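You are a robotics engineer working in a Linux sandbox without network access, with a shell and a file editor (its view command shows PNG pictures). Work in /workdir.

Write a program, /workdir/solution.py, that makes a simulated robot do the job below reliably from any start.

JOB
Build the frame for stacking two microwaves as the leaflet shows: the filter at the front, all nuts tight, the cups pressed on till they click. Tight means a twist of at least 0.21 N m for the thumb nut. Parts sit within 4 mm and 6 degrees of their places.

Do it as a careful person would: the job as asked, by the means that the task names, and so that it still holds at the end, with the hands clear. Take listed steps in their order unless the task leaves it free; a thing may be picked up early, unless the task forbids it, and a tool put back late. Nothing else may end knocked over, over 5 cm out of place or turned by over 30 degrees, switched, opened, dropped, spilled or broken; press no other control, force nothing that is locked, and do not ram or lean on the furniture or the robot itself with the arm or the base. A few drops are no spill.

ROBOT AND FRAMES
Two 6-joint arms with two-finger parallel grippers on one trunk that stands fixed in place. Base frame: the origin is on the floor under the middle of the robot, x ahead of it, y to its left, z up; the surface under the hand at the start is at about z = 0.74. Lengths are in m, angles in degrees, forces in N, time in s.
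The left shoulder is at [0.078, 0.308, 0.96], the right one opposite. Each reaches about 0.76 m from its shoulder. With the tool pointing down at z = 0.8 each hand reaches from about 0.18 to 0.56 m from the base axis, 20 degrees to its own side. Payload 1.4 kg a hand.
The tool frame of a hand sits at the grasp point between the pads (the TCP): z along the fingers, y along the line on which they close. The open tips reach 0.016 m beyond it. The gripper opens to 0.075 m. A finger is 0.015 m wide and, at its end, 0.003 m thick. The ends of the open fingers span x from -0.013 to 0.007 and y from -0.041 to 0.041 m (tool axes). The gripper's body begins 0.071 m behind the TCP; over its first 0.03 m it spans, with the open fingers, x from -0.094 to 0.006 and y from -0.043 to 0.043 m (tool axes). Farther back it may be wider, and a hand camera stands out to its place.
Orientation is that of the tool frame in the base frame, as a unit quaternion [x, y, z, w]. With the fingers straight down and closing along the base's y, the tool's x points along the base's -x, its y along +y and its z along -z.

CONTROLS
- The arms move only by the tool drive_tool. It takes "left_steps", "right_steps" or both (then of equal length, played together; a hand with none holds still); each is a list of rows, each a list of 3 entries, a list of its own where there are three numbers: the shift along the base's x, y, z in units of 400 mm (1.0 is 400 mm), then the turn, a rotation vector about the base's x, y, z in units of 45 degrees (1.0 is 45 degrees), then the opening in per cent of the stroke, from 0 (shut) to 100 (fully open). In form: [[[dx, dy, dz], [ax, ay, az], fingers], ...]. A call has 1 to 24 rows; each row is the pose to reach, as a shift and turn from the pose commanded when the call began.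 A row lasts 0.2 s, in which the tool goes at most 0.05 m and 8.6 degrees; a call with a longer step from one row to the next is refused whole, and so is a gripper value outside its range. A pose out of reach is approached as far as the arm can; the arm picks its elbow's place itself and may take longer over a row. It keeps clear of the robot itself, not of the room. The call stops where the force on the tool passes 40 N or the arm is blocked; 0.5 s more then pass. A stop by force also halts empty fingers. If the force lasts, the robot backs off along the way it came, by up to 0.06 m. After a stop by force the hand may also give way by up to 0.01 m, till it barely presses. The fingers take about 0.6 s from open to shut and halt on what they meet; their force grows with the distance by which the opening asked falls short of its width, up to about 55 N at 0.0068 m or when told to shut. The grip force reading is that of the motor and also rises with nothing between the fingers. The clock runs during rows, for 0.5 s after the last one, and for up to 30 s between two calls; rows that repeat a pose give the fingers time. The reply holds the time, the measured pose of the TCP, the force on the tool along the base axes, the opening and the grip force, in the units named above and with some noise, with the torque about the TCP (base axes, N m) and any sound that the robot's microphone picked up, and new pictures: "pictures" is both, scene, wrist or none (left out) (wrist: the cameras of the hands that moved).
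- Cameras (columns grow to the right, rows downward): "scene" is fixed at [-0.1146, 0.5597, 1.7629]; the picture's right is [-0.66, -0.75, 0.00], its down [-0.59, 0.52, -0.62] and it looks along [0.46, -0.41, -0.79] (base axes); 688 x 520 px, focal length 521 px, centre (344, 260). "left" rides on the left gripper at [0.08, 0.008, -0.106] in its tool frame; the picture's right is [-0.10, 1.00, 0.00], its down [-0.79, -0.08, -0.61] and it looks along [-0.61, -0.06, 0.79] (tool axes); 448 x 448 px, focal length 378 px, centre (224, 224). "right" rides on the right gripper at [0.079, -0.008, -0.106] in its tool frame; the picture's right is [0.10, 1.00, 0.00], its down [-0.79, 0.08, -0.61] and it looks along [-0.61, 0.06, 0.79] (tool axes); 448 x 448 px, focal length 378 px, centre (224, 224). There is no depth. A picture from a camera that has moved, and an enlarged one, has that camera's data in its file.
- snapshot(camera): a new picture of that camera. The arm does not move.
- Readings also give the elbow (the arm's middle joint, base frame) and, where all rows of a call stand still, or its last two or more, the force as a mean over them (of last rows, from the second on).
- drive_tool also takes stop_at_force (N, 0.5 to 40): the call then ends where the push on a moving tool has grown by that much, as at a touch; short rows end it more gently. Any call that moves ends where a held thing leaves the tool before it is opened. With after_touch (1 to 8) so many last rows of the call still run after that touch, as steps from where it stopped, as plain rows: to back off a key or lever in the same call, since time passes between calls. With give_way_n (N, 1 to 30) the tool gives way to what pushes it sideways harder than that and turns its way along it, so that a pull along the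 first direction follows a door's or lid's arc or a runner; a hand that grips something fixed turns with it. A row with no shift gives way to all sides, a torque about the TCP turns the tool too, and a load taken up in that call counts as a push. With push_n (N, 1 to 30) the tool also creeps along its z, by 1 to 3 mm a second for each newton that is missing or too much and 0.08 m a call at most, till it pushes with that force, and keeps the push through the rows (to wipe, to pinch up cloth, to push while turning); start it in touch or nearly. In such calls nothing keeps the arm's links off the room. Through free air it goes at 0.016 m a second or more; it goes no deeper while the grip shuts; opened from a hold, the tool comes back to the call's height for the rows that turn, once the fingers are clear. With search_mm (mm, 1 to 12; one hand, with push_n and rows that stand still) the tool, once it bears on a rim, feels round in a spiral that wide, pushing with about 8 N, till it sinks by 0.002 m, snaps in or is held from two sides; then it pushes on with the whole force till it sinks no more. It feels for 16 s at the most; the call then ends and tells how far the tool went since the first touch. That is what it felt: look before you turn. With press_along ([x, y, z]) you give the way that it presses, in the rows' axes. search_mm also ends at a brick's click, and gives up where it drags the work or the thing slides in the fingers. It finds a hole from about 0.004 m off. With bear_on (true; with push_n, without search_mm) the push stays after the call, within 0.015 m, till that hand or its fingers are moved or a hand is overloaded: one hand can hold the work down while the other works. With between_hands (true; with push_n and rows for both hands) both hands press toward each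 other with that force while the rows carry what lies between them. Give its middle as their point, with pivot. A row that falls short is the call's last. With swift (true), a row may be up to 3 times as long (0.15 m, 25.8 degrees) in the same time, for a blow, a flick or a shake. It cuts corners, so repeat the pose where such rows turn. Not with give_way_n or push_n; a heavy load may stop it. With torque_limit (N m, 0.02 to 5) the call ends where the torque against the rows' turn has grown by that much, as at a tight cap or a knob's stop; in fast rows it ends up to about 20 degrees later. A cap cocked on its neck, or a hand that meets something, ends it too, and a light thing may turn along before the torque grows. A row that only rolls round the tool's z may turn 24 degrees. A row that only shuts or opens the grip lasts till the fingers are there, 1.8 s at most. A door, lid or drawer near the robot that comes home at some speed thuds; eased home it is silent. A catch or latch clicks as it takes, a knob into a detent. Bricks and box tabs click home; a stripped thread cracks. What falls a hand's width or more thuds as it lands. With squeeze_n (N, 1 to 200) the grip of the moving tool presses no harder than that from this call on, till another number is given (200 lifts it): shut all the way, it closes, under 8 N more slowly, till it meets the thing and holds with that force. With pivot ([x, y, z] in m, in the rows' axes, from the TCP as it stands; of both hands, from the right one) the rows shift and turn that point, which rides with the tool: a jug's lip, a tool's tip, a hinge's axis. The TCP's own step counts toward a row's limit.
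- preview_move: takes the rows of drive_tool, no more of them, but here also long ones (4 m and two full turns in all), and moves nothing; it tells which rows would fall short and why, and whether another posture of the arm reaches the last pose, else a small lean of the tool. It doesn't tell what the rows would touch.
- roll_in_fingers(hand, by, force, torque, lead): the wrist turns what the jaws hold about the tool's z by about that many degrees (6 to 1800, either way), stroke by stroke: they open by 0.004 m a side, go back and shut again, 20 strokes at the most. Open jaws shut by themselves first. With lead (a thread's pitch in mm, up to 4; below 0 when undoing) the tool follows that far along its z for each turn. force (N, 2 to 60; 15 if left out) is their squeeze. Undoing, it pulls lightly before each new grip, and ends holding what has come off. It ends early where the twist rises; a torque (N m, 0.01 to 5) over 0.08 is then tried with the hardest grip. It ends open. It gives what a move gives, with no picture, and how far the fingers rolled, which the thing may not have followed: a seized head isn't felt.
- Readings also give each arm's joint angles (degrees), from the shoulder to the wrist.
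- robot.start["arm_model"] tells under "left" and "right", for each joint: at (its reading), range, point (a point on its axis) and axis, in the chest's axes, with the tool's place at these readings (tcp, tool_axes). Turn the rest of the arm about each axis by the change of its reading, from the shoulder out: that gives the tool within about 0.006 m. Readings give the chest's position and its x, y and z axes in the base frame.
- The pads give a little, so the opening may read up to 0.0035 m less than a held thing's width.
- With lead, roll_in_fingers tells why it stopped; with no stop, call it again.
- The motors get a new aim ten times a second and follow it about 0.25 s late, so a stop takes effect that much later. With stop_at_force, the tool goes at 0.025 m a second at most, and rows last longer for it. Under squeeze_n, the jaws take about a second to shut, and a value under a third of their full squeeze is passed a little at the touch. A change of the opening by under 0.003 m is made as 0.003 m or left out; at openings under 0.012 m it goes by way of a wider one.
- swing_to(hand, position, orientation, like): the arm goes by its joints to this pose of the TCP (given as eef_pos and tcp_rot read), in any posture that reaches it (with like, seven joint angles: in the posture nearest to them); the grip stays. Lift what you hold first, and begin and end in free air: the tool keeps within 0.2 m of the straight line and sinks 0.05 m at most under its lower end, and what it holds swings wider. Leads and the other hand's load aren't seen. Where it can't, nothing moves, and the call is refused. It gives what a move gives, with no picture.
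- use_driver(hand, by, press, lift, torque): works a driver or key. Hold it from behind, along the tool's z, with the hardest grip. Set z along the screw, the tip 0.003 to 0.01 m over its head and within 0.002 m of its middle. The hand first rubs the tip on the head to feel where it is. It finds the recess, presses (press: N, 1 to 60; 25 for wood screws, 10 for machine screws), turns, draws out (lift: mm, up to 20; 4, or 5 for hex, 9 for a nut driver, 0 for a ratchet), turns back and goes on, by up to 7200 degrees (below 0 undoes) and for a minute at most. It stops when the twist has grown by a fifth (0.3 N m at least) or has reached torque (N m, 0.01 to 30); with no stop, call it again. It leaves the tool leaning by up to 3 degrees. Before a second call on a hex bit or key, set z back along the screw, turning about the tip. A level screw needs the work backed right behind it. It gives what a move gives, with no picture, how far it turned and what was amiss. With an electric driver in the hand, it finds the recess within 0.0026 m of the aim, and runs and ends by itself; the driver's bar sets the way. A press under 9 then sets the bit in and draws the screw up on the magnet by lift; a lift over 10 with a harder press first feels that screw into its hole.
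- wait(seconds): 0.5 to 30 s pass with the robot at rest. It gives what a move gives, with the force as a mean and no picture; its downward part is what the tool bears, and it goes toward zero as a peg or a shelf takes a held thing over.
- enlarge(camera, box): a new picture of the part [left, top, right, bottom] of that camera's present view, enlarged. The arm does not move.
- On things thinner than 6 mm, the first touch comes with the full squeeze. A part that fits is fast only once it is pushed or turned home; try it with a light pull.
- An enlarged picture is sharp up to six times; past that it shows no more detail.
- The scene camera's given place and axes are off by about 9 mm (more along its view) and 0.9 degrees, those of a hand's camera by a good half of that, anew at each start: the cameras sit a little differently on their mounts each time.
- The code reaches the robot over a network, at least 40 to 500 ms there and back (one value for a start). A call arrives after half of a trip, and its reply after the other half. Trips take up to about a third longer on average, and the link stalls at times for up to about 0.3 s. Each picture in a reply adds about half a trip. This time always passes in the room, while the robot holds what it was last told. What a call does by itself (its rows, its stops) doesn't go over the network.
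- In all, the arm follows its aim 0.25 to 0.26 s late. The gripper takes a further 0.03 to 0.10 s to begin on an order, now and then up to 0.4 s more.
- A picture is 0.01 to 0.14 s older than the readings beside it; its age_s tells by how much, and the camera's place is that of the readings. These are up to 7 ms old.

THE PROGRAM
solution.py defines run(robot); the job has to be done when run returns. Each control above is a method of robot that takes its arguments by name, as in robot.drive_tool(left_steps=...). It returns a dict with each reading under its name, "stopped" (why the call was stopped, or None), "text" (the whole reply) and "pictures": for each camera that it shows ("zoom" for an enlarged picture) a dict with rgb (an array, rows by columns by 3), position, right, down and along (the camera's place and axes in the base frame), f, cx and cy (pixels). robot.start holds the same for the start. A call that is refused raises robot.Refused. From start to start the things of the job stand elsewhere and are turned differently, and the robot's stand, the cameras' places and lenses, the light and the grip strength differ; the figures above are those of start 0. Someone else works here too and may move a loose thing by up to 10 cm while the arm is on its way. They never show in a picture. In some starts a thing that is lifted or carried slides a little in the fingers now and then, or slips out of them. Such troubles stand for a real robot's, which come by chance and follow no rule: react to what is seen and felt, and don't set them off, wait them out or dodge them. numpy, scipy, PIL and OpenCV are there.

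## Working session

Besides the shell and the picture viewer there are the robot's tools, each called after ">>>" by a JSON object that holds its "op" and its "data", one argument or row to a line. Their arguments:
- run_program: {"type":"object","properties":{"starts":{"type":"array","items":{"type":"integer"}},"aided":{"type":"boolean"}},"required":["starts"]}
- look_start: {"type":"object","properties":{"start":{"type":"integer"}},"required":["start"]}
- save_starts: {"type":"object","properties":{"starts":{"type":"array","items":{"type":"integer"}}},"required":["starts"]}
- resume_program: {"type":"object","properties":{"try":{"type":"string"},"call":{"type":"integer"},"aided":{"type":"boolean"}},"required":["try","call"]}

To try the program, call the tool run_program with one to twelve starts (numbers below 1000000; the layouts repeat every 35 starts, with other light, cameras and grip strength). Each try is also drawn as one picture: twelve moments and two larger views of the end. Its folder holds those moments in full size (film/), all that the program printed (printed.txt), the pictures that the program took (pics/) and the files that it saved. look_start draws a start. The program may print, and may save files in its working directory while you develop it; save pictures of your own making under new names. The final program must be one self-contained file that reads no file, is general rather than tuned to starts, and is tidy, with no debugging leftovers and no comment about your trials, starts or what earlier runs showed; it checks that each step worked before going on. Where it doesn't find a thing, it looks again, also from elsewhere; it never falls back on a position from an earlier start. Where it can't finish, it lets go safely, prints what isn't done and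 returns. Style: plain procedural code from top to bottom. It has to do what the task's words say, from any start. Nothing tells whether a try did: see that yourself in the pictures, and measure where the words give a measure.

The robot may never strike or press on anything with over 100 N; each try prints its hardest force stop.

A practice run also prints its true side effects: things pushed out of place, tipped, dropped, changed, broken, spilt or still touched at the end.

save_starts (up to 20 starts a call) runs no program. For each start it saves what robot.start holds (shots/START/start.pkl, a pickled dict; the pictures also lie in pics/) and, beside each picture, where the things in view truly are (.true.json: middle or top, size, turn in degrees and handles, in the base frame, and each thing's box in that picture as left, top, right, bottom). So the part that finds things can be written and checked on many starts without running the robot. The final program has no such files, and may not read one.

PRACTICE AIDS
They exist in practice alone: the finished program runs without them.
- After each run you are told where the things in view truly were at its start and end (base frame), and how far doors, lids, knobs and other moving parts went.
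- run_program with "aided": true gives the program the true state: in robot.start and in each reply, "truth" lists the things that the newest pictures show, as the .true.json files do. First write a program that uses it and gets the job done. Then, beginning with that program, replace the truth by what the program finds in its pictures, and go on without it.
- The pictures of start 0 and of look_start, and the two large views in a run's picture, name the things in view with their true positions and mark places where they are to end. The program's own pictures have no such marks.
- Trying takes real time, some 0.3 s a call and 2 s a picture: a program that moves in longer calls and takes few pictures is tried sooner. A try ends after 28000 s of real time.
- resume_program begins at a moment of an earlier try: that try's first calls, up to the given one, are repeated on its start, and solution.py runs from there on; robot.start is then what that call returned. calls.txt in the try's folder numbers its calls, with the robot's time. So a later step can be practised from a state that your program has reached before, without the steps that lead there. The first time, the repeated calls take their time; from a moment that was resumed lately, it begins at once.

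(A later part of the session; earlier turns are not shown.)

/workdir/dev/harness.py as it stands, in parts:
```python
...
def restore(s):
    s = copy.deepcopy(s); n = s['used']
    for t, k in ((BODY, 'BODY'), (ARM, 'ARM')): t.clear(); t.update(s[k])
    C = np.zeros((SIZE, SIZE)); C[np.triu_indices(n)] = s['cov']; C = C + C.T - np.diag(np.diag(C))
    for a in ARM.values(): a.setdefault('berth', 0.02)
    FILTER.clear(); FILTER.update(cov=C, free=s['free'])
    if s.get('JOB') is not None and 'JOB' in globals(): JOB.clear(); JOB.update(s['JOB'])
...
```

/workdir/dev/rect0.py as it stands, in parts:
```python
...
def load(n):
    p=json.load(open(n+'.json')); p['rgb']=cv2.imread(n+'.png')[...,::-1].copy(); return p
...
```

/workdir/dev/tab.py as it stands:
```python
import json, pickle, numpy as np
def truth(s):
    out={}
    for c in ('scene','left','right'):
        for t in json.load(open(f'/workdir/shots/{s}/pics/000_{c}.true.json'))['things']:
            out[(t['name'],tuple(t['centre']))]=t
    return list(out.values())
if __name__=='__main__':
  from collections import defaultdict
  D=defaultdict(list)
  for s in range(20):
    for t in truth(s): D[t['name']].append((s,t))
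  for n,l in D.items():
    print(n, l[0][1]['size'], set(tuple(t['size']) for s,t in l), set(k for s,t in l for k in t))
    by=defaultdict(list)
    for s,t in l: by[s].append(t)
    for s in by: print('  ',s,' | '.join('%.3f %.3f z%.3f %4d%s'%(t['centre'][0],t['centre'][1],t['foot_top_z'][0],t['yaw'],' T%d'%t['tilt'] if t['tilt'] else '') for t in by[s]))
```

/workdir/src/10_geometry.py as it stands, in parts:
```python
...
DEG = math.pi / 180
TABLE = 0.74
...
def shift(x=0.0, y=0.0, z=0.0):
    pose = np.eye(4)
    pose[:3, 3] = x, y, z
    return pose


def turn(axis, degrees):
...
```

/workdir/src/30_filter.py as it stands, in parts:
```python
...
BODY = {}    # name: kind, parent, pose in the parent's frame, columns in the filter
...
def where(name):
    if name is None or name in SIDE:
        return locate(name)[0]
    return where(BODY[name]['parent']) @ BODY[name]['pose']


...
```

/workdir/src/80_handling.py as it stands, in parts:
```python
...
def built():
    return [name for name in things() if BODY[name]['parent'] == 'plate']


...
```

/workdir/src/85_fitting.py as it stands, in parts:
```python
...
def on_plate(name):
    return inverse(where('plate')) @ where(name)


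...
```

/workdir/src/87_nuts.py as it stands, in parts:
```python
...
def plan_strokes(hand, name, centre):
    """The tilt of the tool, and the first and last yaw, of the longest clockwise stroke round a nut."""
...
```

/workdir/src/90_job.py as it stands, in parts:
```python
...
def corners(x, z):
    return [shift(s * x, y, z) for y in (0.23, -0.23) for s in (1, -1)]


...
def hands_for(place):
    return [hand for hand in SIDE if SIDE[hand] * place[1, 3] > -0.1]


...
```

```bash
cd /workdir; cat src/85_fitting.py
```

```text
# ---------------------------------------------------------------- fitting a part to its place

# For each kind: the points that must meet their counterparts, how deep they go in, and how near they must be.
FIT = {
    'pillar': ([(0, 0, -25)], 8, 0.8), 'rail': ([(-130, 0, -5), (130, 0, -5)], 30, 1.0),
    'short vent': ([(-115, 0, -24), (115, 0, -24)], 50, 1.1), 'long vent': ([(-215, 0, -24), (215, 0, -24)], 50, 1.1),
    'filter': ([(-215, 0, -24), (215, 0, -24)], 50, 1.1),
    'nut': ([(0, 0, -7)], 12.5, 0.6), 'cup': ([(0, 0, -9)], 6, 0.7), 'stop': ([(0, 0, -24.5)], 9, 0.6),
}
SPIRAL = np.linspace(0.1, 1, 21)
SHUT_TIP = np.array([-MM, 0, FINGERTIP])


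def on_plate(name):
    return inverse(where('plate')) @ where(name)


def twin_of(name, place):
    """The one of a place's equivalent poses that a part is nearest to."""
    own = on_plate(name)
    return min((place @ twin for twin in TWINS[BODY[name]['kind']]), key=lambda pose: angle_between(pose, own))


def key_points(name, place):
    """A part's key points in its own frame, whichever way round it goes to its place."""
    return moved(inverse(twin_of(name, place)) @ place, np.array(FIT[BODY[name]['kind']][0]) * MM)


def offsets(name, place):
    """How far a part's key points are from their places, in the plate's axes."""
    points = key_points(name, place)
    return moved(on_plate(name), points) - moved(twin_of(name, place), points)


def is_seated(name, place):
    askew = 15 if BODY[name]['kind'] == 'nut' else 5.5
    return bool(np.abs(offsets(name, place)).max() < 3.5 * MM and angle_between(on_plate(name), twin_of(name, place)) < askew)


def rub(robot, hand, middle, point, radius, force):
    """Feels round a tool pose in a spiral and back to it, while a point of the tool bears down with a force."""
    tools = [shift(radius * t * math.cos(18 * t), radius * t * math.sin(18 * t)) @ middle for t in SPIRAL] + [middle]
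    forces = [(-0.4 * math.sin(18 * t), 0.4 * math.cos(18 * t), -1) for t in SPIRAL] + [-UP]
    extras = [bearing(hand, point, force * np.array(way)) for way in forces]
    send(robot, hand, commands(hand, postures_for(hand, tools), 1.0, extras), 1)


def as_built(kind, place):
    """A place, but for a panel moved to where the grooves of its two pillars really are."""
    if kind not in PANELS:
        return place
    grooves = []
    for end in moved(place, np.array(FIT[kind][0]) * MM):
        stud = shift(*np.sign(end[:2]) * (0.13, 0.23), 0.028)
        pillar = min((name for name in things() if BODY[name]['kind'] == 'pillar'),
                     key=lambda name: np.linalg.norm((on_plate(name) - stud)[:3, 3]))
        grooves.append(moved(inverse(place) @ on_plate(pillar) @ inverse(twin_of(pillar, stud)), (*end[:2], 0.053)))
    x, y, _ = grooves[1] - grooves[0]
    return place @ shift(*np.mean(grooves, axis=0)[:2]) @ turn(2, math.atan2(y, x) / DEG)


def heights(robot, hand, place):
    """How high the held part's key points are over their places; a long part is looked at by the other hand."""
    name = ARM[hand]['held']
    if BODY[name]['kind'] not in COLOUR:
        measure_held(robot, hand, snapshot(robot, OTHER[hand]))
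    dbg_log('at', (offsets(name, place) / MM).round(1).tolist(), ARM[hand]['force'])  #dbg
    return offsets(name, place)[:, 2]


def held_points(hand, place):
    """The held part's key points in the tool's frame."""
    name = ARM[hand]['held']
    return moved(BODY[name]['pose'], key_points(name, place))


def bring_over(robot, hand, place, end):
    """Brings the held part to a little above where it meets its place, and measures it there."""
    depth = FIT[BODY[ARM[hand]['held']]['kind']][1]
    send(robot, hand, commands(hand, postures_for(hand, line(where(hand), tool_for(hand, end, (depth + 20) * MM), 0.01) + [
        tool_for(hand, end, (depth + height) * MM) for height in (17, 14, 11)]), 1.0), 1)
    measure_held(robot, hand)
    heights(robot, hand, place)


def goes_in(robot, hand, place, which=slice(None), back=LIFT):
    """Whether some key points of the held part are well below where they meet their counterparts."""
    depth = FIT[BODY[ARM[hand]['held']]['kind']][1] * MM
    enough = min(4 * MM, depth / 2)
    level = heights(robot, hand, place)[which].max() - depth
    if -enough - MM / 2 < level < -1.5 * MM:
        sink(robot, hand, 4 * MM, back)
        level = heights(robot, hand, place)[which].max() - depth
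    return level < -enough


def feel_in(robot, hand, place, end):
    """Lets the held part a few millimetres into its place, feeling round for it if need be; True if that worked."""
    name = ARM[hand]['held']
    _, depth, near = FIT[BODY[name]['kind']]
    bring_over(robot, hand, place, end)
    hover(robot, hand, tool_for(hand, end, (depth + 3) * MM), held_points(hand, place), near * MM)
    sink(robot, hand, offsets(name, place)[:, 2].max() + (6 - depth) * MM)
    for radius in (2 * MM, 4 * MM):
        if goes_in(robot, hand, place):
            return True
        rub(robot, hand, tool_for(hand, end, depth * MM), held_points(hand, place).mean(axis=0), radius, 2.5)
    return goes_in(robot, hand, place)


def find_groove(robot, hand, place, end, index, back):
    """Lets one end of a panel into its groove, trying to the side where that is likeliest after each miss; True if it worked."""
    name = ARM[hand]['held']
    _, depth, near = FIT[BODY[name]['kind']]
    sideways = np.linspace(-5, 5, 21) * MM
    odds, across = np.exp(-0.5 * (sideways / (2.2 * MM)) ** 2), place[:3, 1]
    for _ in range(4):
        trial, point = sideways[np.argmax(odds)], held_points(hand, place)[index]
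        hover(robot, hand, tool_for(hand, shift(*trial * across) @ end, (depth + 3) * MM), [point], near * MM, 4, back, 0.6)
        above = ARM[hand]['command']
        sink(robot, hand, offsets(name, place)[index, 2] + (6 - depth) * MM, back)
        if goes_in(robot, hand, place, index, back):
            return True
        point = key_points(name, place)[index]
        missed = (moved(on_plate(name), point) - moved(end, point)) @ across
        odds *= 1 - 0.9 * np.exp(-0.5 * ((sideways - missed) / (1.5 * MM)) ** 2)
        dbg_log('missed at %.1f, aimed at %.1f' % (missed / MM, trial / MM))  #dbg
        come_in(robot, hand, shift(*where('plate')[:3, :3] @ across * (sideways[np.argmax(odds)] - trial)) @ above, back)
    return False


def watch(robot, hand, point):
    """Lets the other hand measure a held part near one of its points, and stay there."""
    name = ARM[hand]['held']
    view = look_from_shoulder(robot, OTHER[hand], moved(where(name), point * (0.8, 0, 0.8)), 0.27, name)
    if view:
        measure_held(robot, hand, view)


def second_opinion(robot, hand, place):
    """Whether the other hand sees a held small part in its place, in case the holder's posture is misjudged."""
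    loosen(hand, np.diag(WANDER * 8) ** 2)
    watch(robot, hand, np.zeros(3))
    park(robot, OTHER[hand])
    return goes_in(robot, hand, place)


def far_end_first(hand, place):
    """The numbers of a held long part's ends, beginning with the one that is farther from the other hand's shoulder."""
    points = moved(where(hand), held_points(hand, place))
    return np.argsort(-np.linalg.norm(points - (0.06, 0.3 * SIDE[OTHER[hand]], 0.96), axis=1))


def thread_in(robot, hand, place, end):
    """Lets a panel into its grooves aslant, one end after the other, each short of its groove's bottom; True if that worked."""
    name = ARM[hand]['held']
    order = far_end_first(hand, place)
    for index, s in zip(order, (1, -1)):
        watch(robot, hand, key_points(name, place)[index])
        aim = as_built(BODY[name]['kind'], place) @ inverse(place) @ end
        low, high = moved(aim, key_points(name, place)[order])
        span = np.linalg.norm(low - high)
        toward = (low - high) / span
        aim = about((low + high) / 2, s * (5.5 * MM * UP - 2.3 * MM * toward), np.cross(UP, toward) * 11 * MM / span) @ aim
        if index == order[0]:
            back = LIFT
            bring_over(robot, hand, place, aim)
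        else:
            back = where('plate') @ about(high, RETREAT * UP, np.cross(UP, toward) * 10 * MM / span) @ inverse(where('plate'))
        if not find_groove(robot, hand, place, aim, index, back):
            return False
    return True


def settle(robot, hand, place, end):
    """Takes a part that has found its way in down to its seat."""
    for radius in (1 * MM, 2 * MM, 3 * MM):
        if offsets(ARM[hand]['held'], place)[:, 2].max() < 2.5 * MM:
            break
        rub(robot, hand, tool_for(hand, end, 0), held_points(hand, place).mean(axis=0), radius, 2.5)
        heights(robot, hand, place)


def find_again(view, name):
    """Measures a part that has been let go near its place; True if it is found."""
    register(view)
    shifts = [spread(0.1, 0.1, 0.1, 0.1, 0.1, 0.1), spread(2, 2, 8, 3, 2, 2)]
    return track(view, name, shifts + [spread(5, 6, 20, 8, 5, 3)] * (BODY[name]['kind'] not in COLOUR))


def check_seat(robot, hand, name, place):
    """Whether a part is in its place, as a hand sees it from where it is or else from farther off; None if it is not found."""
    found = hand and find_again(snapshot(robot, hand), name)
    dbg_log('SEATED?', name, found, (offsets(name, place) / MM).round(1).tolist(), angle_between(on_plate(name), twin_of(name, place)))  #dbg
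    if not (found and is_seated(name, place)):
        worst = key_points(name, place)[np.argmax(np.linalg.norm(offsets(name, place), axis=1))]
        view = look_near(robot, moved(where(name), worst * (0.6, 0, 0)), 0.28, 0, name)
        found = view and find_again(view, name)
        dbg_log('SEATED??', name, found, (offsets(name, place) / MM).round(1).tolist(), angle_between(on_plate(name), twin_of(name, place)))  #dbg
    return is_seated(name, place) if found else None


def accept(name, place, seated):
    """Counts a part as built in if it is seated, and else as loose."""
    if not seated:
        attach(name, None)
        raise Setback('a %s does not sit in its place' % BODY[name]['kind'])
    assume(name, 'plate', twin_of(name, place), spread(1, 1, 0.3, 1, 0.3, 3))


def fit_small(robot, hand, place, end):
    name = ARM[hand]['held']
    kind = BODY[name]['kind']
    move(robot, hand, tool_for(hand, end, RISE[kind]))
    measure_held(robot, hand)
    if not any(feel_in(robot, hand, place, end) or second_opinion(robot, hand, place) for _ in range(3)):
        withdraw(robot, hand, RISE[kind])
        raise Setback('a %s does not go in' % kind)
    sink(robot, hand, offsets(name, place)[0, 2] + 3 * MM)
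    settle(robot, hand, place, end)
    release(robot, hand, 'plate')
    accept(name, place, check_seat(robot, hand, name, place))
    return name


def pressing_pose(hand, name, spot):
    """The tool pose in which the shut fingertips bear best from above on a spot of a part."""
    point = shift(*moved(where(name), spot))
    choices = [(0.0, point @ pointing(yaw, tilt)) for yaw in range(-90, 91, 15) for tilt in range(-20, 56, 5)]
    pose = best_pose(hand, choices, shift(*-SHUT_TIP) @ shift(z=-5 * MM), 0.0, bundle(fixtures(hand, [name], 0.0)), 0.03)[1]
    if pose is None:
        raise Setback('a %s is out of reach' % BODY[name]['kind'])
    return pose @ shift(*-SHUT_TIP)


def touch(robot, hand, name, spot):
    """Sets the shut fingertips down on a spot of a part; gives the tool's pose there."""
    set_grip(robot, hand, 0, 1, squeeze_n=30)
    if ARM[hand]['opening'] > 1.5 * MM:
        set_grip(robot, hand, ARM[hand]['opening'] + 0.012, 1)
        raise Setback('the fingers are not clear')
    move(robot, hand, shift(z=0.035) @ pressing_pose(hand, name, spot))
    register(snapshot(robot, hand))
    tool = pressing_pose(hand, name, spot)
    glide(robot, hand, shift(z=0.012) @ tool, 0.006)
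    hover(robot, hand, shift(z=0.01) @ tool, [SHUT_TIP], 2 * MM, 3)
    sink(robot, hand, miss(hand, tool, SHUT_TIP)[2] + 4 * MM)
    return tool


def tamp(robot, name, place):
    """Presses down the higher end of a panel that is stuck aslant in its grooves; True if it is then seated."""
    end = key_points(name, place)[np.argmax(offsets(name, place)[:, 2])]
    spot = end * (0.75, 0, -1)
    hand = 'left' if moved(where(name), spot)[1] > 0 else 'right'
    park(robot, OTHER[hand])
    touch(robot, hand, name, spot)
    for force in (3, 5, 5, 7, 7, 9):
        press(robot, hand, SHUT_TIP, -force * UP)
        if moved(inverse(where('plate')) @ where(hand), SHUT_TIP)[2] < 0.054:
            break
    relax(robot, hand)
    withdraw(robot, hand, 0.06)
    put_body(name, BODY[name]['kind'], 'plate', twin_of(name, place), spread(1.2, 0.7, 1, 0.7, 0.2, 0.2))
    return check_seat(robot, None, name, place)


def lower_long(robot, hand, place, end):
    """Lowers a long part that has found its way in as far as its lean and the hand's room allow; True if it stays in."""
    depth = FIT[BODY[ARM[hand]['held']]['kind']][1] * MM
    scene, balls = bundle(fixtures(hand, floor=0.0)), tool_balls(ARM[hand]['opening'] + 0.012)
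    lean = math.acos(min(1.0, abs(end[2, 2])))
    height = max(0.0, depth - 6 * MM - 1.5 * MM / max(lean, 1e-3))
    while height < depth - 12 * MM and clearance(hand, postures_for(hand, [tool_for(hand, end, height)])[0], scene, balls) < 4 * MM:
        height += 4 * MM
    glide(robot, hand, tool_for(hand, end, height - 3 * MM), 0.004)
    if heights(robot, hand, place).max() > depth - 3 * MM:
        return False
    if not height:
        settle(robot, hand, place, end)
    return True


def fit_long(robot, hand, place, end):
    name = ARM[hand]['held']
    kind = BODY[name]['kind']
    move(robot, hand, tool_for(hand, end, RISE[kind]))
    measure_held(robot, hand)
    for index in far_end_first(hand, place)[kind in PANELS:]:
        watch(robot, hand, key_points(name, place)[index])
    if not ((thread_in if kind in PANELS else feel_in)(robot, hand, place, end) and lower_long(robot, hand, place, end)):
        glide(robot, hand, tool_for(hand, end, RISE[kind]), 0.008)
        raise Setback('a %s does not go in' % kind)
    release(robot, hand, 'plate')
    put_body(name, kind, 'plate', twin_of(name, place), spread(1.2, 0.7, 1, 0.7, 0.2, 0.2))
    for pillar in things():
        if BODY[pillar]['kind'] == 'pillar':
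            loosen(pillar, spread(0.4, 0.4, 0, 0, 0, 1))
    seated = check_seat(robot, OTHER[hand], name, place)
    for _ in range(2):
        if seated is False and kind in PANELS and (np.abs(offsets(name, place)) < (0.005, 0.005, 0.045)).all():
            seated = tamp(robot, name, place)
    accept(name, place, seated)
    return name


def all_known(kind):
    return sum(BODY[name]['kind'] == kind for name in things()) >= sum(step[0] == kind for step in STEPS)


def find(robot, kind, place):
    """The loose part of a kind that is nearest to a place; looks for those that are missing."""
    point = (where('plate') @ place)[:3, 3]
    if kind not in COLOUR:
        return find_long(robot, kind, place)
    if kind in MISSED:
        spot = (*MISSED.pop(kind)[:2, 3], TABLE + 0.02)
        for distance, more_yaw in ((0.3, 0), (0.4, 50), (0.4, -50)):
            view = not all_known(kind) and look_near(robot, spot, distance, more_yaw)
            if view:
                register(view)
                review(view)
    for scatter in (0.03, 0.06):
        if not nearest(kind, point, math.inf if all_known(kind) else 0.9):
            for hand in sorted(SIDE, key=lambda hand: -SIDE[hand] * place[1, 3]):
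                if any(all_known(kind) or nearest(kind, point, 0.9) for _ in views_of_table(robot, hand, scatter)):
                    break
    name = nearest(kind, point)
    if not name:
        raise Setback('no %s is to be found' % kind)
    return name


def find_long(robot, kind, place):
    usual = where('plate') @ place @ shift(y=-0.1 * np.sign((inverse(place)[:3, 3])[1]))
    name = None if kind in MISSED else nearest(kind, usual[:3, 3], 0.6)
    near = MISSED.pop(kind, usual)
    for attempt in range(3):
        name = name or search_long(robot, kind, near if attempt < 2 else usual, (0.2, 0.15, 40))
        if name and look_over(robot, name):
            return name
        if name:
            near = where(name)
            forget(name)
        name = None
    raise Setback('no %s is to be found' % kind)
```

```bash
cd /workdir; cat src/87_nuts.py src/88_cups.py src/90_job.py; cat dev/harness.py dev/build.py dev/lib.py
```

```text
# ---------------------------------------------------------------- running a nut down

PITCH = 1.25 * MM
NUT_OPENING = 0.05
BENT = 48  # an elbow that reads less is too nearly straight for a stroke
STROKE_STEP = np.array([8, 8, 8, 12, 21, 21])  # the most that each joint turns in a row


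def on_nut(centre, yaw, tilt):
    """The tool pose that pinches the rim of an upright nut."""
    return shift(*centre) @ shift(z=2.5 * MM) @ pointing(yaw, tilt) @ shift(3 * MM, 0, 5 * MM - FINGERTIP)


def plan_strokes(hand, name, centre):
    """The tilt of the tool, and the first and last yaw, of the longest clockwise stroke round a nut."""
    scene, balls = bundle(fixtures(hand, [name], 0.0)), tool_balls(NUT_OPENING)
    facing = math.atan2(centre[1] - 0.3 * SIDE[hand], centre[0] - 0.06) / DEG
    best = (0, 0, [])
    for tilt in range(0, 46, 5):
        yaws = []
        for yaw in facing + np.arange(120, -121, -7.5):
            low, high = (solve(hand, on_nut(centre + (0, 0, z), yaw, tilt)) for z in (0, 0.015))
            free = (min(joint_room(hand, low), joint_room(hand, high)) > 5 and as_read(hand, low)[2] > BENT
                    and clearance(hand, low, scene, balls) > 0)
            yaws = yaws + [yaw] if free else []
            spare = max(0, len(yaws) - 23)
            some = yaws[spare // 2:][:23]
            best = max(best, (len(some) + 0.01 * spare - abs(tilt - 15) / 8, tilt, some))
    _, tilt, yaws = best
    if len(yaws) < 7:
        raise Setback('a nut is out of reach')
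    return tilt, yaws[0], yaws[-1]


def stroke(robot, hand, centre, tilt, start, stop, opening, **options):
    """Sets the grip, then swings the tool round a nut from one yaw to another."""
    want_opening(hand, opening)
    postures = postures_for(hand, [on_nut(centre, yaw, tilt) for yaw in np.linspace(start, stop, 61)])
    rows = np.cumsum(np.abs(np.diff(postures, axis=0) / STROKE_STEP).max(axis=1))
    marks = np.linspace(0, rows[-1], int(rows[-1]) + 2)[1:]
    postures = [postures[np.argmin(np.abs(rows - mark)) + 1] for mark in marks]
    if send(robot, hand, [ARM[hand]['command']] + commands(hand, postures, 3.0), 1, swift=True, **options)['stopped']:
        raise Setback('the hand is stopped at a nut')


def twist_home(robot, hand, centre, tilt, start, stop, idle):
    """Turns a nut on in small steps with a firm grip; gives whether it is then tight, and the yaw reached."""
    set_grip(robot, hand, 0, 1, squeeze_n=42)
    twists = [0.0]
    for yaw in np.arange(start - 4, max(stop, start - 60), -4):
        send(robot, hand, commands(hand, postures_for(hand, [on_nut(centre, yaw, tilt)]), 1.0), 2)
        twists.append(ARM[hand]['twist'] - idle)
        if twists[-1] > 0.37 or min(twists[-2:]) > 0.3:
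            break
    dbg_log('twists', '%.2f' % idle, np.round(twists, 2), ARM[hand]['opening'] / MM, ARM[hand]['squeeze'])  #dbg
    return ARM[hand]['opening'] > 0.02 and (twists[-1] > 0.37 or sorted(twists)[-2] > 0.28), yaw


def tighten(robot, hand, name, place):
    """Runs a nut down its thread, with a grip so light that it slips at the seat, and then twists it tight."""
    seat = (where('plate') @ place)[:3, 3]
    tilt, start, stop = plan_strokes(hand, name, seat)
    dbg_log('strokes', tilt, start - stop)  #dbg
    advance = PITCH * (start - stop) / 360
    height, trim, idle = offsets(name, place)[0, 2], np.zeros(3), []
    want_opening(hand, NUT_OPENING)
    move(robot, hand, on_nut(seat + (0, 0, 0.03), start, tilt))
    glide(robot, hand, on_nut(seat + (0, 0, height + 2 * MM), start, tilt), 0.005)
    for number in range(int(0.014 / advance)):
        if number % 5 == 0:
            view = snapshot(robot, hand)
            register(view)
            if track(view, name, [spread(0.3, 0.3, 3, 1, 1, 0)]) and abs(offsets(name, place)[0, 2] - height) > 2.2 * MM:
                height = offsets(name, place)[0, 2]
            seat = (where('plate') @ place)[:3, 3]
        centre = seat + (0, 0, max(height, 0))
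        off = miss(hand, on_nut(centre, start, tilt), (0, 0, FINGERTIP))
        trim = np.clip(trim - 0.4 * off * (number > 0), -6 * MM, 6 * MM)
        if np.abs(off).max() > 3 * MM:
            hover(robot, hand, on_nut(centre, start, tilt), [(0, 0, FINGERTIP)], 1.5 * MM, 2)
        stroke(robot, hand, centre - (0, 0, 1.5 * MM), tilt, start, stop, 0, squeeze_n=12)
        dbg_log('stroke', number, '%.1f' % (height / MM), (off / MM).round(1), '%.1f' % (ARM[hand]['opening'] / MM), ARM[hand]['squeeze'], ARM[hand]['twist'], ARM[hand]['force'])  #dbg
        idle.append(ARM[hand]['twist'])
        height -= advance
        stroke(robot, hand, centre + trim - (0, 0, advance * (height > 0)), tilt, stop, start, NUT_OPENING)
        if height < -0.4 * MM:
            tight, yaw = twist_home(robot, hand, seat, tilt, start, stop, np.clip(np.median(idle), 0, 0.15))
            relax(robot, hand)
            stroke(robot, hand, seat + trim, tilt, yaw, start, NUT_OPENING)
            if tight:
                return withdraw(robot, hand, 0.04)
    withdraw(robot, hand, 0.04)
    raise Setback('a nut does not get tight')


# ---------------------------------------------------------------- pressing a cup on

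def press_on(robot, hand, name, place):
    """Presses a cup that stands on its peg, with the fingertips in its hollow, harder and harder till it clicks."""
    tool = touch(robot, hand, name, (0, 0, 1.5 * MM))
    SOUNDS.clear()
    for force in (6, 13, 18, 21, 24, 27, 30, 33):
        reply = press(robot, hand, SHUT_TIP, -force * UP)
        dbg_log('press', force, (miss(hand, tool, SHUT_TIP) / MM).round(1), ARM[hand]['force'])  #dbg
        if SOUNDS or reply['stopped'] or np.abs(miss(hand, tool, SHUT_TIP)).max() > 9 * MM:
            break
    relax(robot, hand)
    withdraw(robot, hand, 0.05)
    if not any(word in sound for sound in SOUNDS for word in ('snap', 'click')):
        raise Setback('a cup does not click')


# ---------------------------------------------------------------- the job

def corners(x, z):
    return [shift(s * x, y, z) for y in (0.23, -0.23) for s in (1, -1)]


def sides(x, z):
    return [shift(x, y, z) for y in (0.23, -0.23)]


# The leaflet's steps, with the places in the plate's frame; its x axis points away from the front.
STEPS = [(kind, place) for kind, places in (
    ('pillar', corners(0.13, 0.028)),
    ('long vent', [shift(0.13, 0, 0.027) @ turn(2, 90)]),
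    ('short vent', sides(0, 0.027)),
    ('filter', [shift(-0.13, 0, 0.027) @ turn(2, 90)]),
    ('rail', sides(0, 0.058)),
    ('nut', corners(0.13, 0.07075)),
    ('cup', corners(0.18, 0.0725)),
    ('stop', sides(0.21675, 0.0785)),
) for place in places]
# How far over its place a part rests before it is made fast, and what makes it fast.
FASTENING = {'nut': (7.3 * MM, tighten), 'cup': (MM, press_on)}


def hands_for(place):
    return [hand for hand in SIDE if SIDE[hand] * place[1, 3] > -0.1]


def holder():
    return next((hand for hand in SIDE if ARM[hand]['held']), None)


def put_on(robot, kind, place):
    """Fetches a part of a kind and brings it to rest at a place on the plate; gives its name."""
    for _ in range(4):
        hand = holder() or pick(robot, find(robot, kind, place), place, hands_for(place))
        end = reachable_end(hand, goal_choices(ARM[hand]['held'], place))
        if end is not None:
            return (fit_small if kind in COLOUR else fit_long)(robot, hand, place, end)
        set_down(robot, hand, place)
    raise Setback('a %s cannot be taken so that it fits' % kind)


def back_off(robot):
    """Frees the empty hands from whatever they may touch."""
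    for hand, arm in ARM.items():
        if not arm['held'] and clearance(hand, true_joints(hand), obstacles(hand), tool_balls(arm['opening'])) < 0:
            with contextlib.suppress(Setback):
                relax(robot, hand)
                if arm['grip'] == 0 and arm['opening'] > 2 * MM:
                    set_grip(robot, hand, arm['opening'] + 0.012, 1)
                withdraw(robot, hand, 0.05)


def install(robot, kind, place):
    """Does one step of the leaflet, beginning anew after a setback, and with a new grasp after three with the same."""
    proud, fasten = FASTENING.get(kind, (0.0, None))
    name, in_hand = None, 0
    for tries_left in range(11, -1, -1):
        try:
            if in_hand == 3 and kind not in PANELS:
                set_down(robot, holder(), place)
            name = name or put_on(robot, kind, place @ shift(z=proud))
            if fasten:
                hand = hands_for(place)[0]
                fasten(robot, hand, name, place)
                loosen(name, spread(0.3, 0.3, 1, 1, 1, 0))
                accept(name, place, check_seat(robot, hand, name, place))
            return
        except Setback as setback:
            dbg_log('SETBACK', setback)  #dbg
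            dbg_setback()  #dbg
            back_off(robot)
            name = name if name in built() else None
            in_hand = in_hand % 3 + 1 if holder() else 0
            if not tries_left:
                raise setback


def bring_stop_near(robot, place):
    """Moves a stop onto the plate if the finished frame would leave no way to take and fit it; True if there is one."""
    frame = [placed(planes, where('plate') @ spot) for kind, spot in STEPS if kind != 'stop'
             for planes in SHAPE[kind]['solids']]
    for _ in range(6):
        try:
            if not holder():
                name = find(robot, 'stop', place)
                if choose_grasp(name, hands_for(place), goal_choices(name, place), frame):
                    return True
                pick(robot, name, place, SIDE, relay=True)
            set_down(robot, holder(), place)
        except Setback as setback:
            dbg_log('SETBACK', setback)  #dbg
            back_off(robot)
            if 'out of reach' in str(setback) and not holder():
                break
    return False


def get_bearings(robot):
    """Calibrates on the plate and finds the parts, beginning anew after a setback."""
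    for tries_left in range(2, -1, -1):
        try:
            calibrate(robot)
            return survey(robot)
        except Setback as setback:
            dbg_log('SETBACK', setback)  #dbg
            for name in things():
                forget(name)
            if not tries_left:
                raise setback


def run(robot):
    start_filter(robot.start)
    left, awkward = list(STEPS), [place for kind, place in STEPS if kind == 'stop']
    JOB.update(left=left, awkward=awkward); was = resumed(robot); left, awkward = JOB.setdefault('left', STEPS[len(JOB.get('parts', ())):]), JOB['awkward']  #dbg
    try:
        get_bearings(robot)
        while left:
            kind, place = left[0]
            checkpoint(robot, '%d %s' % (len(STEPS) - len(left) + 1, kind))  #dbg
            if len(STEPS) - len(left) in (0, 5, 7, 8, 9):
                awkward[:] = [spot for spot in awkward if not bring_stop_near(robot, spot)]
            install(robot, kind, place)
            left.pop(0)
        print('The frame is built.')
        log('ALL DONE')  #dbg
    except Setback as setback:
        print('Stopped because %s. Not fitted: %s.' % (setback, ', '.join(kind for kind, _ in left)))
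        log('FAILED', setback)  #dbg
        with contextlib.suppress(Setback):
            if holder():
                set_down(robot, holder(), left[0][1])
    except Exception:  #dbg
        log('FAILED', traceback.format_exc())  #dbg
    for hand in SIDE:
        with contextlib.suppress(Setback):
            park(robot, hand)


# ---- development harness
import os, pickle, time, json, copy, traceback
np.set_printoptions(precision=4, suppress=True, linewidth=220)
DBG = dict(n=0, t=0.0, view=None, views=0, calls=[], t0=time.time(), truth={})
def log(*a):
    with open('log.txt', 'a') as f: print('[%d %.0fs]' % (DBG['n'], DBG['t']), *a, file=f)
def fmt(six): return '(%s | %s)' % (' '.join('%.2f' % v for v in six[:3] / MM), ' '.join('%.2f' % v for v in six[3:] / DEG))
def state():
    n = max(b['columns'].stop for b in BODY.values())
    return copy.deepcopy(dict(BODY=BODY, ARM=ARM, cov=FILTER['cov'][:n, :n][np.triu_indices(n)], used=n, free=FILTER['free'], JOB=globals().get('JOB')))
def restore(s):
    s = copy.deepcopy(s); n = s['used']
    for t, k in ((BODY, 'BODY'), (ARM, 'ARM')): t.clear(); t.update(s[k])
    C = np.zeros((SIZE, SIZE)); C[np.triu_indices(n)] = s['cov']; C = C + C.T - np.diag(np.diag(C))
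    for a in ARM.values(): a.setdefault('berth', 0.02)
    FILTER.clear(); FILTER.update(cov=C, free=s['free'])
    if s.get('JOB') is not None and 'JOB' in globals(): JOB.clear(); JOB.update(s['JOB'])
def dbg_call(control, arguments, reply):
    DBG['n'] += 1; DBG['t'] = reply.get('t', DBG['t'])
    tr = reply.get('truth')
    if tr: DBG['truth'] = tr
    if 'left_eef_pos' in reply:
        rec = dict(n=DBG['n'], t=DBG['t'], control=control, args=arguments, text=reply['text'] if reply['stopped'] or control != 'wait' else '',
                   arms={h: dict(q=a['q'], read=a['read'], command=a['command'], force=a['force'], torque=reply[h + '_wrist_torque'], opening=a['opening'], squeeze=a['squeeze'], held=a['held']) for h, a in ARM.items()})
        with open('calls.pkl', 'ab') as f: pickle.dump(rec, f)
    odd = [l for l in reply['text'].split('\n') if not re_reading(l)]
    if reply.get('stopped') or (odd and control not in ('snapshot', 'enlarge', 'preview_move')): log('  REPLY', control, reply.get('stopped'), odd)
def re_reading(l): return not l.strip() or l.split(':')[0].strip() in ('t', 'chest position', 'chest axes', 'truth') or l.startswith(('left_', 'right_')) or 'joints allow a turn' in l or l.startswith('stops so far')
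def dbg_view(view):
    if 'id' not in view:
        view['id'] = '%04d' % DBG['n']; os.makedirs('v', exist_ok=True)
        pickle.dump(dict(state=state(), truth=DBG['truth'], camera=view['camera'], f=view['f'], centre=view['centre'], png=cv2.imencode('.png', view['rgb'])[1]), open('v/%s.pkl' % view['id'], 'wb'))
def dbg_sight(view, name, fit, found):
    dbg_view(view)
    if not fit: return
    d = untwist(inverse(inverse(where(view['camera'])) @ where(name)) @ fit['pose'])
    log('  see', view['id'], view['camera'][:5], name, 'OK ' if found else 'BAD', 'sup %.2f n %d sur %.1f' % (fit['support'], fit['count'], fit['surprise']), fmt(d), fit.get('note', ''))
    with open('v/%s.fit' % view['id'], 'ab') as f: pickle.dump(dict(name=name, kind=BODY[name]['kind'], found=found, **fit), f)
def checkpoint(robot, tag):
    call(robot, 'wait', seconds=0.5); os.makedirs('ck', exist_ok=True)
    pickle.dump(dict(state=state(), n=DBG['n'], t=DBG['t']), open('ck/%04d_t%d_%s.pkl' % (DBG['n'], round(DBG['t'] * 10), tag.replace(' ', '_')), 'wb')); log('CHECKPOINT', tag, 'real %.0f' % (time.time() - DBG['t0']))
def resumed(robot):
    if robot.start.get('t', 0) < 0.2: return False
    DBG['resumed'] = True
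    import glob
    for f in sorted(glob.glob('/workdir/runs/*/ck/*.pkl'), reverse=True):
        if '_t%d_' % round(robot.start['t'] * 10) not in f and ('_t' in os.path.basename(f)[4:6] or not f.startswith('/workdir/runs/038')): continue
        c = pickle.load(open(f, 'rb'))
        if abs(c['t'] - robot.start['t']) > 0.3 or any(np.abs(a['read'][:3, 3] - robot.start[h + '_eef_pos']).max() > 0.003 for h, a in c['state']['ARM'].items()): continue
        restore(c['state']); DBG['n'] = c['n']; DBG['t'] = c['t']; take_readings(robot.start)
        log('RESUMED', f, c['t'], robot.start['t']); return True
    raise RuntimeError('no checkpoint')
def truths(name, src=None):
    tr = DBG['truth'] if src is None else src
    tr = tr['things'] if isinstance(tr, dict) else tr
    return [t for t in tr if t['name'] == name]
def dbg_log(*a): log(*a)
def dbg_hover(hand, goal, off): log('   hover', (off / MM).round(1).tolist(), '%.2f' % angle_between(where(hand), goal))
def dbg_parts():
    log('PARTS', [len(loose(k)) for k in COLOUR], '; '.join('%s %s T%.0f' % (n, (where(n)[:3, 3] / MM).round().astype(int).tolist(), math.degrees(math.acos(min(1, where(n)[2, 2])))) for n in sorted(things())))
DBG['setbacks'] = 0; DBG['max_setbacks'] = 99
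def dbg_setback():
    DBG['setbacks'] += 1
    if DBG['setbacks'] > DBG['max_setbacks']: raise RuntimeError('too many setbacks')
JOB = {}
DBG['max_setbacks'] = 10
_start_filter = start_filter
def start_filter(start):
    if start.get('t', 0) < 0.2: _start_filter(start)
_get_bearings = get_bearings
def get_bearings(robot):
    if not DBG.get('resumed'): _get_bearings(robot); dbg_parts()
import sys, glob, re
parts = sorted(glob.glob('/workdir/src/*.py'))
src = ''.join(open(p).read() for p in parts)
if sys.argv[1] == 'final':
    src = re.sub(r',\n\s+dbg=\(.*\)\)  #dbg\n', ')\n', src)
    src = ''.join(l for l in src.splitlines(True) if not l.rstrip().endswith('#dbg')).rstrip() + '\n'
else:
    src += open('/workdir/dev/harness.py').read()
    for extra in sys.argv[1:]:
        if extra != 'dev': src += '\n' + open('/workdir/dev/' + extra + '.py').read()
open('/workdir/solution.py', 'w').write(src); compile(src, 'solution.py', 'exec'); print(len(src.splitlines()), 'lines')
import glob as _g
exec(''.join(open(p).read() for p in sorted(_g.glob('/workdir/src/*.py'))) + open('/workdir/dev/harness.py').read())
def log(*a): print(*a)
def many(path):
    out = []
    if os.path.exists(path):
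        with open(path, 'rb') as f:
            while True:
                try: out.append(pickle.load(f))
                except EOFError: break
    return out
def rundir(r): return (_g.glob('/workdir/runs/%s' % r) or sorted(_g.glob('/workdir/runs/%s*' % r)))[0]
def load_view(run, vid):
    d = pickle.load(open('%s/v/%04d.pkl' % (rundir(run), int(vid)), 'rb')); restore(d['state'])
    v = make_view(dict(rgb=cv2.imdecode(d['png'], 1), f=d['f'], cx=d['centre'][0], cy=d['centre'][1]), d['camera']); v['id'] = '%04d' % int(vid)
    return v
def view_ids(run): return sorted(int(os.path.basename(p)[:4]) for p in _g.glob(rundir(run) + '/v/*.pkl'))
def dots(img, U, col, sc, r=0.6):
    for u in U: cv2.circle(img, tuple(np.round((u * sc - 0.5) * 16).astype(int).tolist()), int(16 * r), col, -1, cv2.LINE_AA, 4)
def overlay(view, fits, sc=1.0):
    img = cv2.resize(np.ascontiguousarray(view['rgb']), None, fx=sc, fy=sc, interpolation=cv2.INTER_CUBIC if sc > 1 else cv2.INTER_AREA)
    for f in fits:
        U = project(view, moved(f['pose'], f['dbg'][2])); g = f['dbg'][1]
        dots(img, U[g], (0, 255, 0) if f.get('found', True) else (255, 255, 0), sc); dots(img, U[~g], (255, 0, 255), sc)
    cv2.putText(img, view.get('id', ''), (2, 12), 0, 0.45, (255, 255, 0), 1)
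    return img
def sheet(imgs, cols, out='/workdir/m.png'):
    h = max(i.shape[0] for i in imgs); w = max(i.shape[1] for i in imgs); cols = min(cols, len(imgs))
    W = np.zeros((h * ((len(imgs) + cols - 1) // cols), w * cols, 3), np.uint8)
    for k, i in enumerate(imgs): W[h * (k // cols):h * (k // cols) + i.shape[0], w * (k % cols):w * (k % cols) + i.shape[1]] = i
    cv2.imwrite(out, W[..., ::-1])
def dbg_sight(view, name, fit, found):
    if fit:
        view.setdefault('fits', []).append(dict(fit, found=found, name=name))
        if VERBOSE[0]: print('  see', view.get('id'), name, found, 'sup %.2f n %d sur %.1f' % (fit['support'], fit['count'], fit['surprise']), fmt(untwist(inverse(inverse(where(view['camera'])) @ where(name)) @ fit['pose'])), fit.get('note', ''))
def dbg_view(view): pass
def plot(series, w=440, h=300, title=''):
    img = np.full((h, w, 3), 255, np.uint8); X = np.concatenate([s[0] for s in series]); Y = np.concatenate([s[1] for s in series])
    x0, x1, y0, y1 = X.min(), X.max() + 1e-9, Y.min(), Y.max() + 1e-9
    f = lambda x, y: (int(45 + (x - x0) / (x1 - x0) * (w - 55)), int(h - 20 - (y - y0) / (y1 - y0) * (h - 40)))
    for y in np.linspace(y0, y1, 5): cv2.line(img, f(x0, y), f(x1, y), (225, 225, 225)); cv2.putText(img, '%.2f' % y, (0, f(x0, y)[1] + 4), 0, 0.38, (0, 0, 0))
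    for x in np.linspace(x0, x1, 5): cv2.line(img, f(x, y0), f(x, y1), (225, 225, 225)); cv2.putText(img, '%.2f' % x, (f(x, y0)[0] - 22, h - 4), 0, 0.38, (0, 0, 0))
    for s, c in zip(series, [(220, 0, 0), (0, 0, 220), (0, 150, 0), (200, 120, 0), (150, 0, 150), (0, 150, 150)] * 9):
        P = [f(x, y) for x, y in zip(s[0], s[1])]
        for p in P: cv2.circle(img, p, 2, c, -1)
        if len(s) > 2:
            for a, b in zip(P[:-1], P[1:]): cv2.line(img, a, b, c, 1, cv2.LINE_AA)
    cv2.putText(img, title, (50, 12), 0, 0.45, (0, 0, 0)); return img

VERBOSE = [True]
def replay_view(run, i):
    """Loads a view but keeps the present filter, taking over only the arms' postures."""
    keep = state(); v = load_view(run, i); post = {h: {k: ARM[h][k] for k in POSTURE + ('opening', 'read')} for h in ARM}; restore(keep)
    for h, arm in ARM.items():
        k = np.exp(-np.linalg.norm(post[h]['q'] - arm['q']) / 40); w = slice(arm['columns'].stop - 6, arm['columns'].stop)
        FILTER['cov'][w] *= k; FILTER['cov'][:, w] *= k; FILTER['cov'][w, w] += np.diag(WANDER ** 2 * (1 - k ** 2)); arm['terms'][-6:] *= k; arm.update(post[h])
    return v
sys_path = __import__('sys').path; sys_path.insert(0, '/workdir/dev')
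from tab import truth as start_truth
TRUE_NAME = {'pillar': 'corner pillar', 'nut': 'thumb nut', 'cup': 'foot cup', 'stop': 'rear stop', 'rail': 'top rail', 'short vent': 'short vent panel', 'long vent': 'long vent panel', 'filter': 'air filter', 'plate': 'stacking plate'}
```

```bash
cd /workdir; nproc; free -g; cat dev/sum.py dev/lg.sh dev/prof.py; ls runs/046_start39/ck runs/046_start37/ck
```

```text
2
               total        used        free      shared  buff/cache   available
Mem:               3           0           3           0           0           3
Swap:              0           0           0
import sys, glob, re, collections
for d in sorted(glob.glob('/workdir/runs/%s*' % sys.argv[1]), key=lambda d: int(d.split('start')[1])):
    L = open(d + '/log.txt').read().split('\n'); out = []; last = None; rep = 0; ck = ''
    for l in L:
        m = re.match(r'\[(\d+) (\d+)s\] +(.*)', l)
        if not m:
            if re.match(r'\S*(Error|Refused)', l): out.append(l[:120])
            continue
        n, t, x = m.groups(); e = None
        if x.startswith('CHECKPOINT'): ck = '%s@%s %ss r%s' % (' '.join(x.split()[1:-2]), n, t, x.split()[-1]); step = x.split()[1]
        elif x.startswith('SETBACK'): e = x[8:].replace('the ', '').replace('a ', '', 1)
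        elif x.startswith('REPLY') and 'snap' not in x and 'grew by' not in x and not re.search(r"None \['stops so far[^']*'\]", x): e = 'R:' + re.sub(r"[\[\]']|drive_tool|None|REPLY", '', x).replace('stopped in row ','').replace(' hand','').replace('the ','').strip()[:30]
        elif x.startswith(('ALL DONE', 'FAILED')): e = x[:8]
        if e and e == last: rep += 1; out[-1] = re.sub(r' x\d+$', '', out[-1]) + ' x%d' % (rep + 1)
        elif e: out.append('%s %s' % (n, e)); last = e; rep = 0
    print(d.split('/')[-1], '|', ck, '|', '; '.join(out[:int(sys.argv[2]) if len(sys.argv) > 2 else 9]), '...%d' % len(out))
#!/bin/bash
# lg.sh run from to [pattern of see lines to keep]
d=$(ls -d /workdir/runs/$1* | head -1)
awk -v a=${2:-0} -v b=${3:-99999} -v p="${4:-NOTHING}" '{n=substr($1,2)+0} /^\[/{keep=(n>=a&&n<=b)} keep&&($3!="see"||$0~p)&&($3!="hover"||"hover"~p){print}' $d/log.txt | sed 's/  */ /g; s/array//g; s/\([0-9]\.[0-9][0-9]\)[0-9]*/\1/g' | cut -c1-150
import sys, re, collections
exec(open('/workdir/dev/lib.py').read())
d = rundir(sys.argv[1]); C = many(d + '/calls.pkl'); last = (0, 0)
out = []
for m in re.finditer(r'\[(\d+) (\d+)s\] CHECKPOINT (.*) real', open(d + '/log.txt').read()):
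    out.append('%s:%d/%ds' % (m[3], int(m[1]) - last[0], int(m[2]) - last[1])); last = int(m[1]), int(m[2])
print('  '.join(out))
T = collections.Counter(); N = collections.Counter(); t = 0
for c in C:
    dt = c['t'] - t; t = c['t']; rows = len(next((v for k, v in c['args'].items() if k.endswith('_steps')), []))
    k = c['control']; N[k] += 1; T[k + ' rows'] += rows * 0.2; T[k + ' rest'] += dt - rows * 0.2
print(dict(N), {k: round(v) for k, v in T.items() if v}, 'views', len(view_ids(sys.argv[1])))
runs/046_start37/ck:
0074_t1371_1_pillar.pkl
0171_t3307_2_pillar.pkl
0192_t3696_3_pillar.pkl
0213_t4067_4_pillar.pkl
0234_t4457_5_long_vent.pkl
0293_t5534_6_short_vent.pkl
0336_t6330_7_short_vent.pkl
0376_t7057_8_filter.pkl
0423_t7911_9_rail.pkl
0638_t11268_10_rail.pkl
0677_t12011_11_nut.pkl
0931_t17217_12_nut.pkl
0996_t18775_13_nut.pkl

runs/046_start39/ck:
0074_t1408_1_pillar.pkl
0096_t1861_2_pillar.pkl
0118_t2284_3_pillar.pkl
0142_t2754_4_pillar.pkl
0162_t3121_5_long_vent.pkl
0212_t4102_6_short_vent.pkl
0273_t5164_7_short_vent.pkl
0363_t6604_8_filter.pkl
```

```bash
cd /workdir; cat > dev/t33.py <<'E'
exec(open('/workdir/dev/lib.py').read())
import glob
def dbg_log(*a): pass
f = sorted(glob.glob('/workdir/runs/046_start37/ck/*'))[-1]
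for run in ('046_start37', '046_start36'):
    f = [p for p in sorted(glob.glob('/workdir/runs/%s/ck/*' % run)) if 'nut' in p][-1]
    restore(pickle.load(open(f, 'rb'))['state'])
    print(run, where('plate')[:3, 3], math.atan2(where('plate')[1,0], where('plate')[0,0])/DEG)
    for x, y, yaw in ((0.37, 0, 0), (0.43, 0.03, 5), (0.495, 0.0, 0), (0.495, 0.04, 8), (0.495, -0.04, -8), (0.495, 0.04, -8), (0.51, 0, 10)):
        BODY['plate']['pose'] = shift(x, y, TABLE) @ turn(2, yaw)
        out = []
        for place in corners(0.13, 0.07075):
            hand = hands_for(place)[0]
            try:
                nm = [n for n in built() if BODY[n]['kind'] == 'nut' and np.linalg.norm(on_plate(n)[:2, 3] - place[:2, 3]) < 0.02]
                t, a, b = plan_strokes(hand, nm[0] if nm else 'x', (where('plate') @ place)[:3, 3]); out.append('%d/%d' % (t, a - b))
            except Setback as e: out.append(str(e))
        print(x, y, yaw, out)
E
python3 dev/t33.py; python3 - <<'E'
import sys; sys.path.insert(0,'/workdir/dev')
from tab import truth
for k in range(20):
    t = truth(k)
    p = [x for x in t if x['name']=='stacking plate'] if isinstance(t, list) else t
    print(k, p if not isinstance(p, dict) else p.get('stacking plate'))
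E
```

```text
046_start37 [ 0.4648 -0.0141  0.7401] -0.1533816756517059
0.37 0 0 ['15/165', '0/165', '15/165', '0/165']
0.43 0.03 5 ['15/165', '15/165', '30/135', '15/165']
0.495 0.0 0 ['45/120', '15/165', '45/120', '15/165']
0.495 0.04 8 ['35/135', '15/165', '45/90', '15/165']
0.495 -0.04 -8 ['45/75', '15/165', '30/135', '15/165']
0.495 0.04 -8 ['45/90', '15/165', '40/135', '15/165']
0.51 0 10 ['40/135', '15/165', '45/67', '15/165']
046_start36 [0.4377 0.0047 0.74  ] 4.2372705359684195
0.37 0 0 ['15/165', '0/165', '15/165', '0/165']
0.43 0.03 5 ['15/165', '15/165', '30/135', '15/165']
0.495 0.0 0 ['45/120', '15/165', '45/120', '15/165']
0.495 0.04 8 ['35/135', '15/165', '45/82', '15/165']
0.495 -0.04 -8 ['45/75', '15/165', '30/135', '15/165']
0.495 0.04 -8 ['45/90', '15/165', '40/135', '15/165']
0.51 0 10 ['40/135', '15/165', '45/60', '15/165']
0 [{'name': 'stacking plate', 'centre': [0.495, 0.01, 0.781], 'size': [0.52, 0.32, 0.083], 'yaw': -89.0, 'tilt': 0, 'foot_top_z': [0.74, 0.823], 'box': [378, 159, 448, 326]}]
1 [{'name': 'stacking plate', 'centre': [0.438, 0.003, 0.781], 'size': [0.52, 0.32, 0.083], 'yaw': -86.0, 'tilt': 0, 'foot_top_z': [0.74, 0.823], 'box': [402, 184, 448, 323]}]
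2 [{'name': 'stacking plate', 'centre': [0.449, -0.008, 0.781], 'size': [0.52, 0.32, 0.083], 'yaw': -90.0, 'tilt': 0, 'foot_top_z': [0.74, 0.823], 'box': [96, 1, 448, 283]}]
3 [{'name': 'stacking plate', 'centre': [0.45, 0.118, 0.781], 'size': [0.52, 0.32, 0.083], 'yaw': -91.0, 'tilt': 0, 'foot_top_z': [0.74, 0.823], 'box': [414, 239, 448, 313]}]
4 [{'name': 'stacking plate', 'centre': [0.425, -0.01, 0.781], 'size': [0.52, 0.32, 0.083], 'yaw': -89.0, 'tilt': 0, 'foot_top_z': [0.74, 0.823], 'box': [169, 0, 448, 295]}]
5 [{'name': 'stacking plate', 'centre': [0.45, 0.091, 0.781], 'size': [0.52, 0.32, 0.083], 'yaw': -89.0, 'tilt': 0, 'foot_top_z': [0.74, 0.823], 'box': [196, 32, 448, 314]}]
6 [{'name': 'stacking plate', 'centre': [0.412, 0.018, 0.781], 'size': [0.52, 0.32, 0.083], 'yaw': -90.0, 'tilt': 0, 'foot_top_z': [0.74, 0.823], 'box': [240, 1, 448, 326]}]
7 [{'name': 'stacking plate', 'centre': [0.394, 0.052, 0.781], 'size': [0.52, 0.32, 0.083], 'yaw': -87.0, 'tilt': 0, 'foot_top_z': [0.74, 0.823], 'box': [161, 0, 448, 315]}]
8 [{'name': 'stacking plate', 'centre': [0.477, 0.05, 0.781], 'size': [0.52, 0.32, 0.083], 'yaw': -89.0, 'tilt': 0, 'foot_top_z': [0.74, 0.823], 'box': [425, 227, 448, 289]}]
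9 [{'name': 'stacking plate', 'centre': [0.45, 0.002, 0.781], 'size': [0.52, 0.32, 0.083], 'yaw': -93.0, 'tilt': 0, 'foot_top_z': [0.74, 0.823], 'box': [384, 127, 448, 309]}]
10 [{'name': 'stacking plate', 'centre': [0.45, 0.002, 0.781], 'size': [0.52, 0.32, 0.083], 'yaw': -88.0, 'tilt': 0, 'foot_top_z': [0.74, 0.823], 'box': [153, 0, 448, 301]}]
11 [{'name': 'stacking plate', 'centre': [0.435, -0.005, 0.781], 'size': [0.52, 0.32, 0.083], 'yaw': -91.0, 'tilt': 0, 'foot_top_z': [0.74, 0.823], 'box': [402, 174, 448, 312]}]
12 [{'name': 'stacking plate', 'centre': [0.49, 0.092, 0.781], 'size': [0.52, 0.32, 0.083], 'yaw': -88.0, 'tilt': 0, 'foot_top_z': [0.74, 0.823], 'box': [180, 61, 448, 312]}]
13 [{'name': 'stacking plate', 'centre': [0.441, 0.005, 0.781], 'size': [0.52, 0.32, 0.083], 'yaw': -88.0, 'tilt': 0, 'foot_top_z': [0.74, 0.823], 'box': [95, 10, 448, 290]}]
14 [{'name': 'stacking plate', 'centre': [0.43, 0.112, 0.781], 'size': [0.52, 0.32, 0.083], 'yaw': -92.0, 'tilt': 0, 'foot_top_z': [0.74, 0.823], 'box': [187, 0, 448, 312]}]
15 [{'name': 'stacking plate', 'centre': [0.429, -0.091, 0.781], 'size': [0.52, 0.32, 0.083], 'yaw': -92.0, 'tilt': 0, 'foot_top_z': [0.74, 0.823], 'box': [352, 113, 448, 329]}]
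16 [{'name': 'stacking plate', 'centre': [0.374, -0.004, 0.781], 'size': [0.52, 0.32, 0.083], 'yaw': -91.0, 'tilt': 0, 'foot_top_z': [0.74, 0.823], 'box': [244, 0, 448, 292]}]
17 [{'name': 'stacking plate', 'centre': [0.434, 0.096, 0.781], 'size': [0.52, 0.32, 0.083], 'yaw': -92.0, 'tilt': 0, 'foot_top_z': [0.74, 0.823], 'box': [434, 272, 448, 303]}]
18 [{'name': 'stacking plate', 'centre': [0.399, -0.037, 0.781], 'size': [0.52, 0.32, 0.083], 'yaw': -89.0, 'tilt': 0, 'foot_top_z': [0.74, 0.823], 'box': [138, 0, 448, 287]}]
19 [{'name': 'stacking plate', 'centre': [0.449, -0.041, 0.781], 'size': [0.52, 0.32, 0.083], 'yaw': -88.0, 'tilt': 0, 'foot_top_z': [0.74, 0.823], 'box': [390, 168, 448, 317]}]
```

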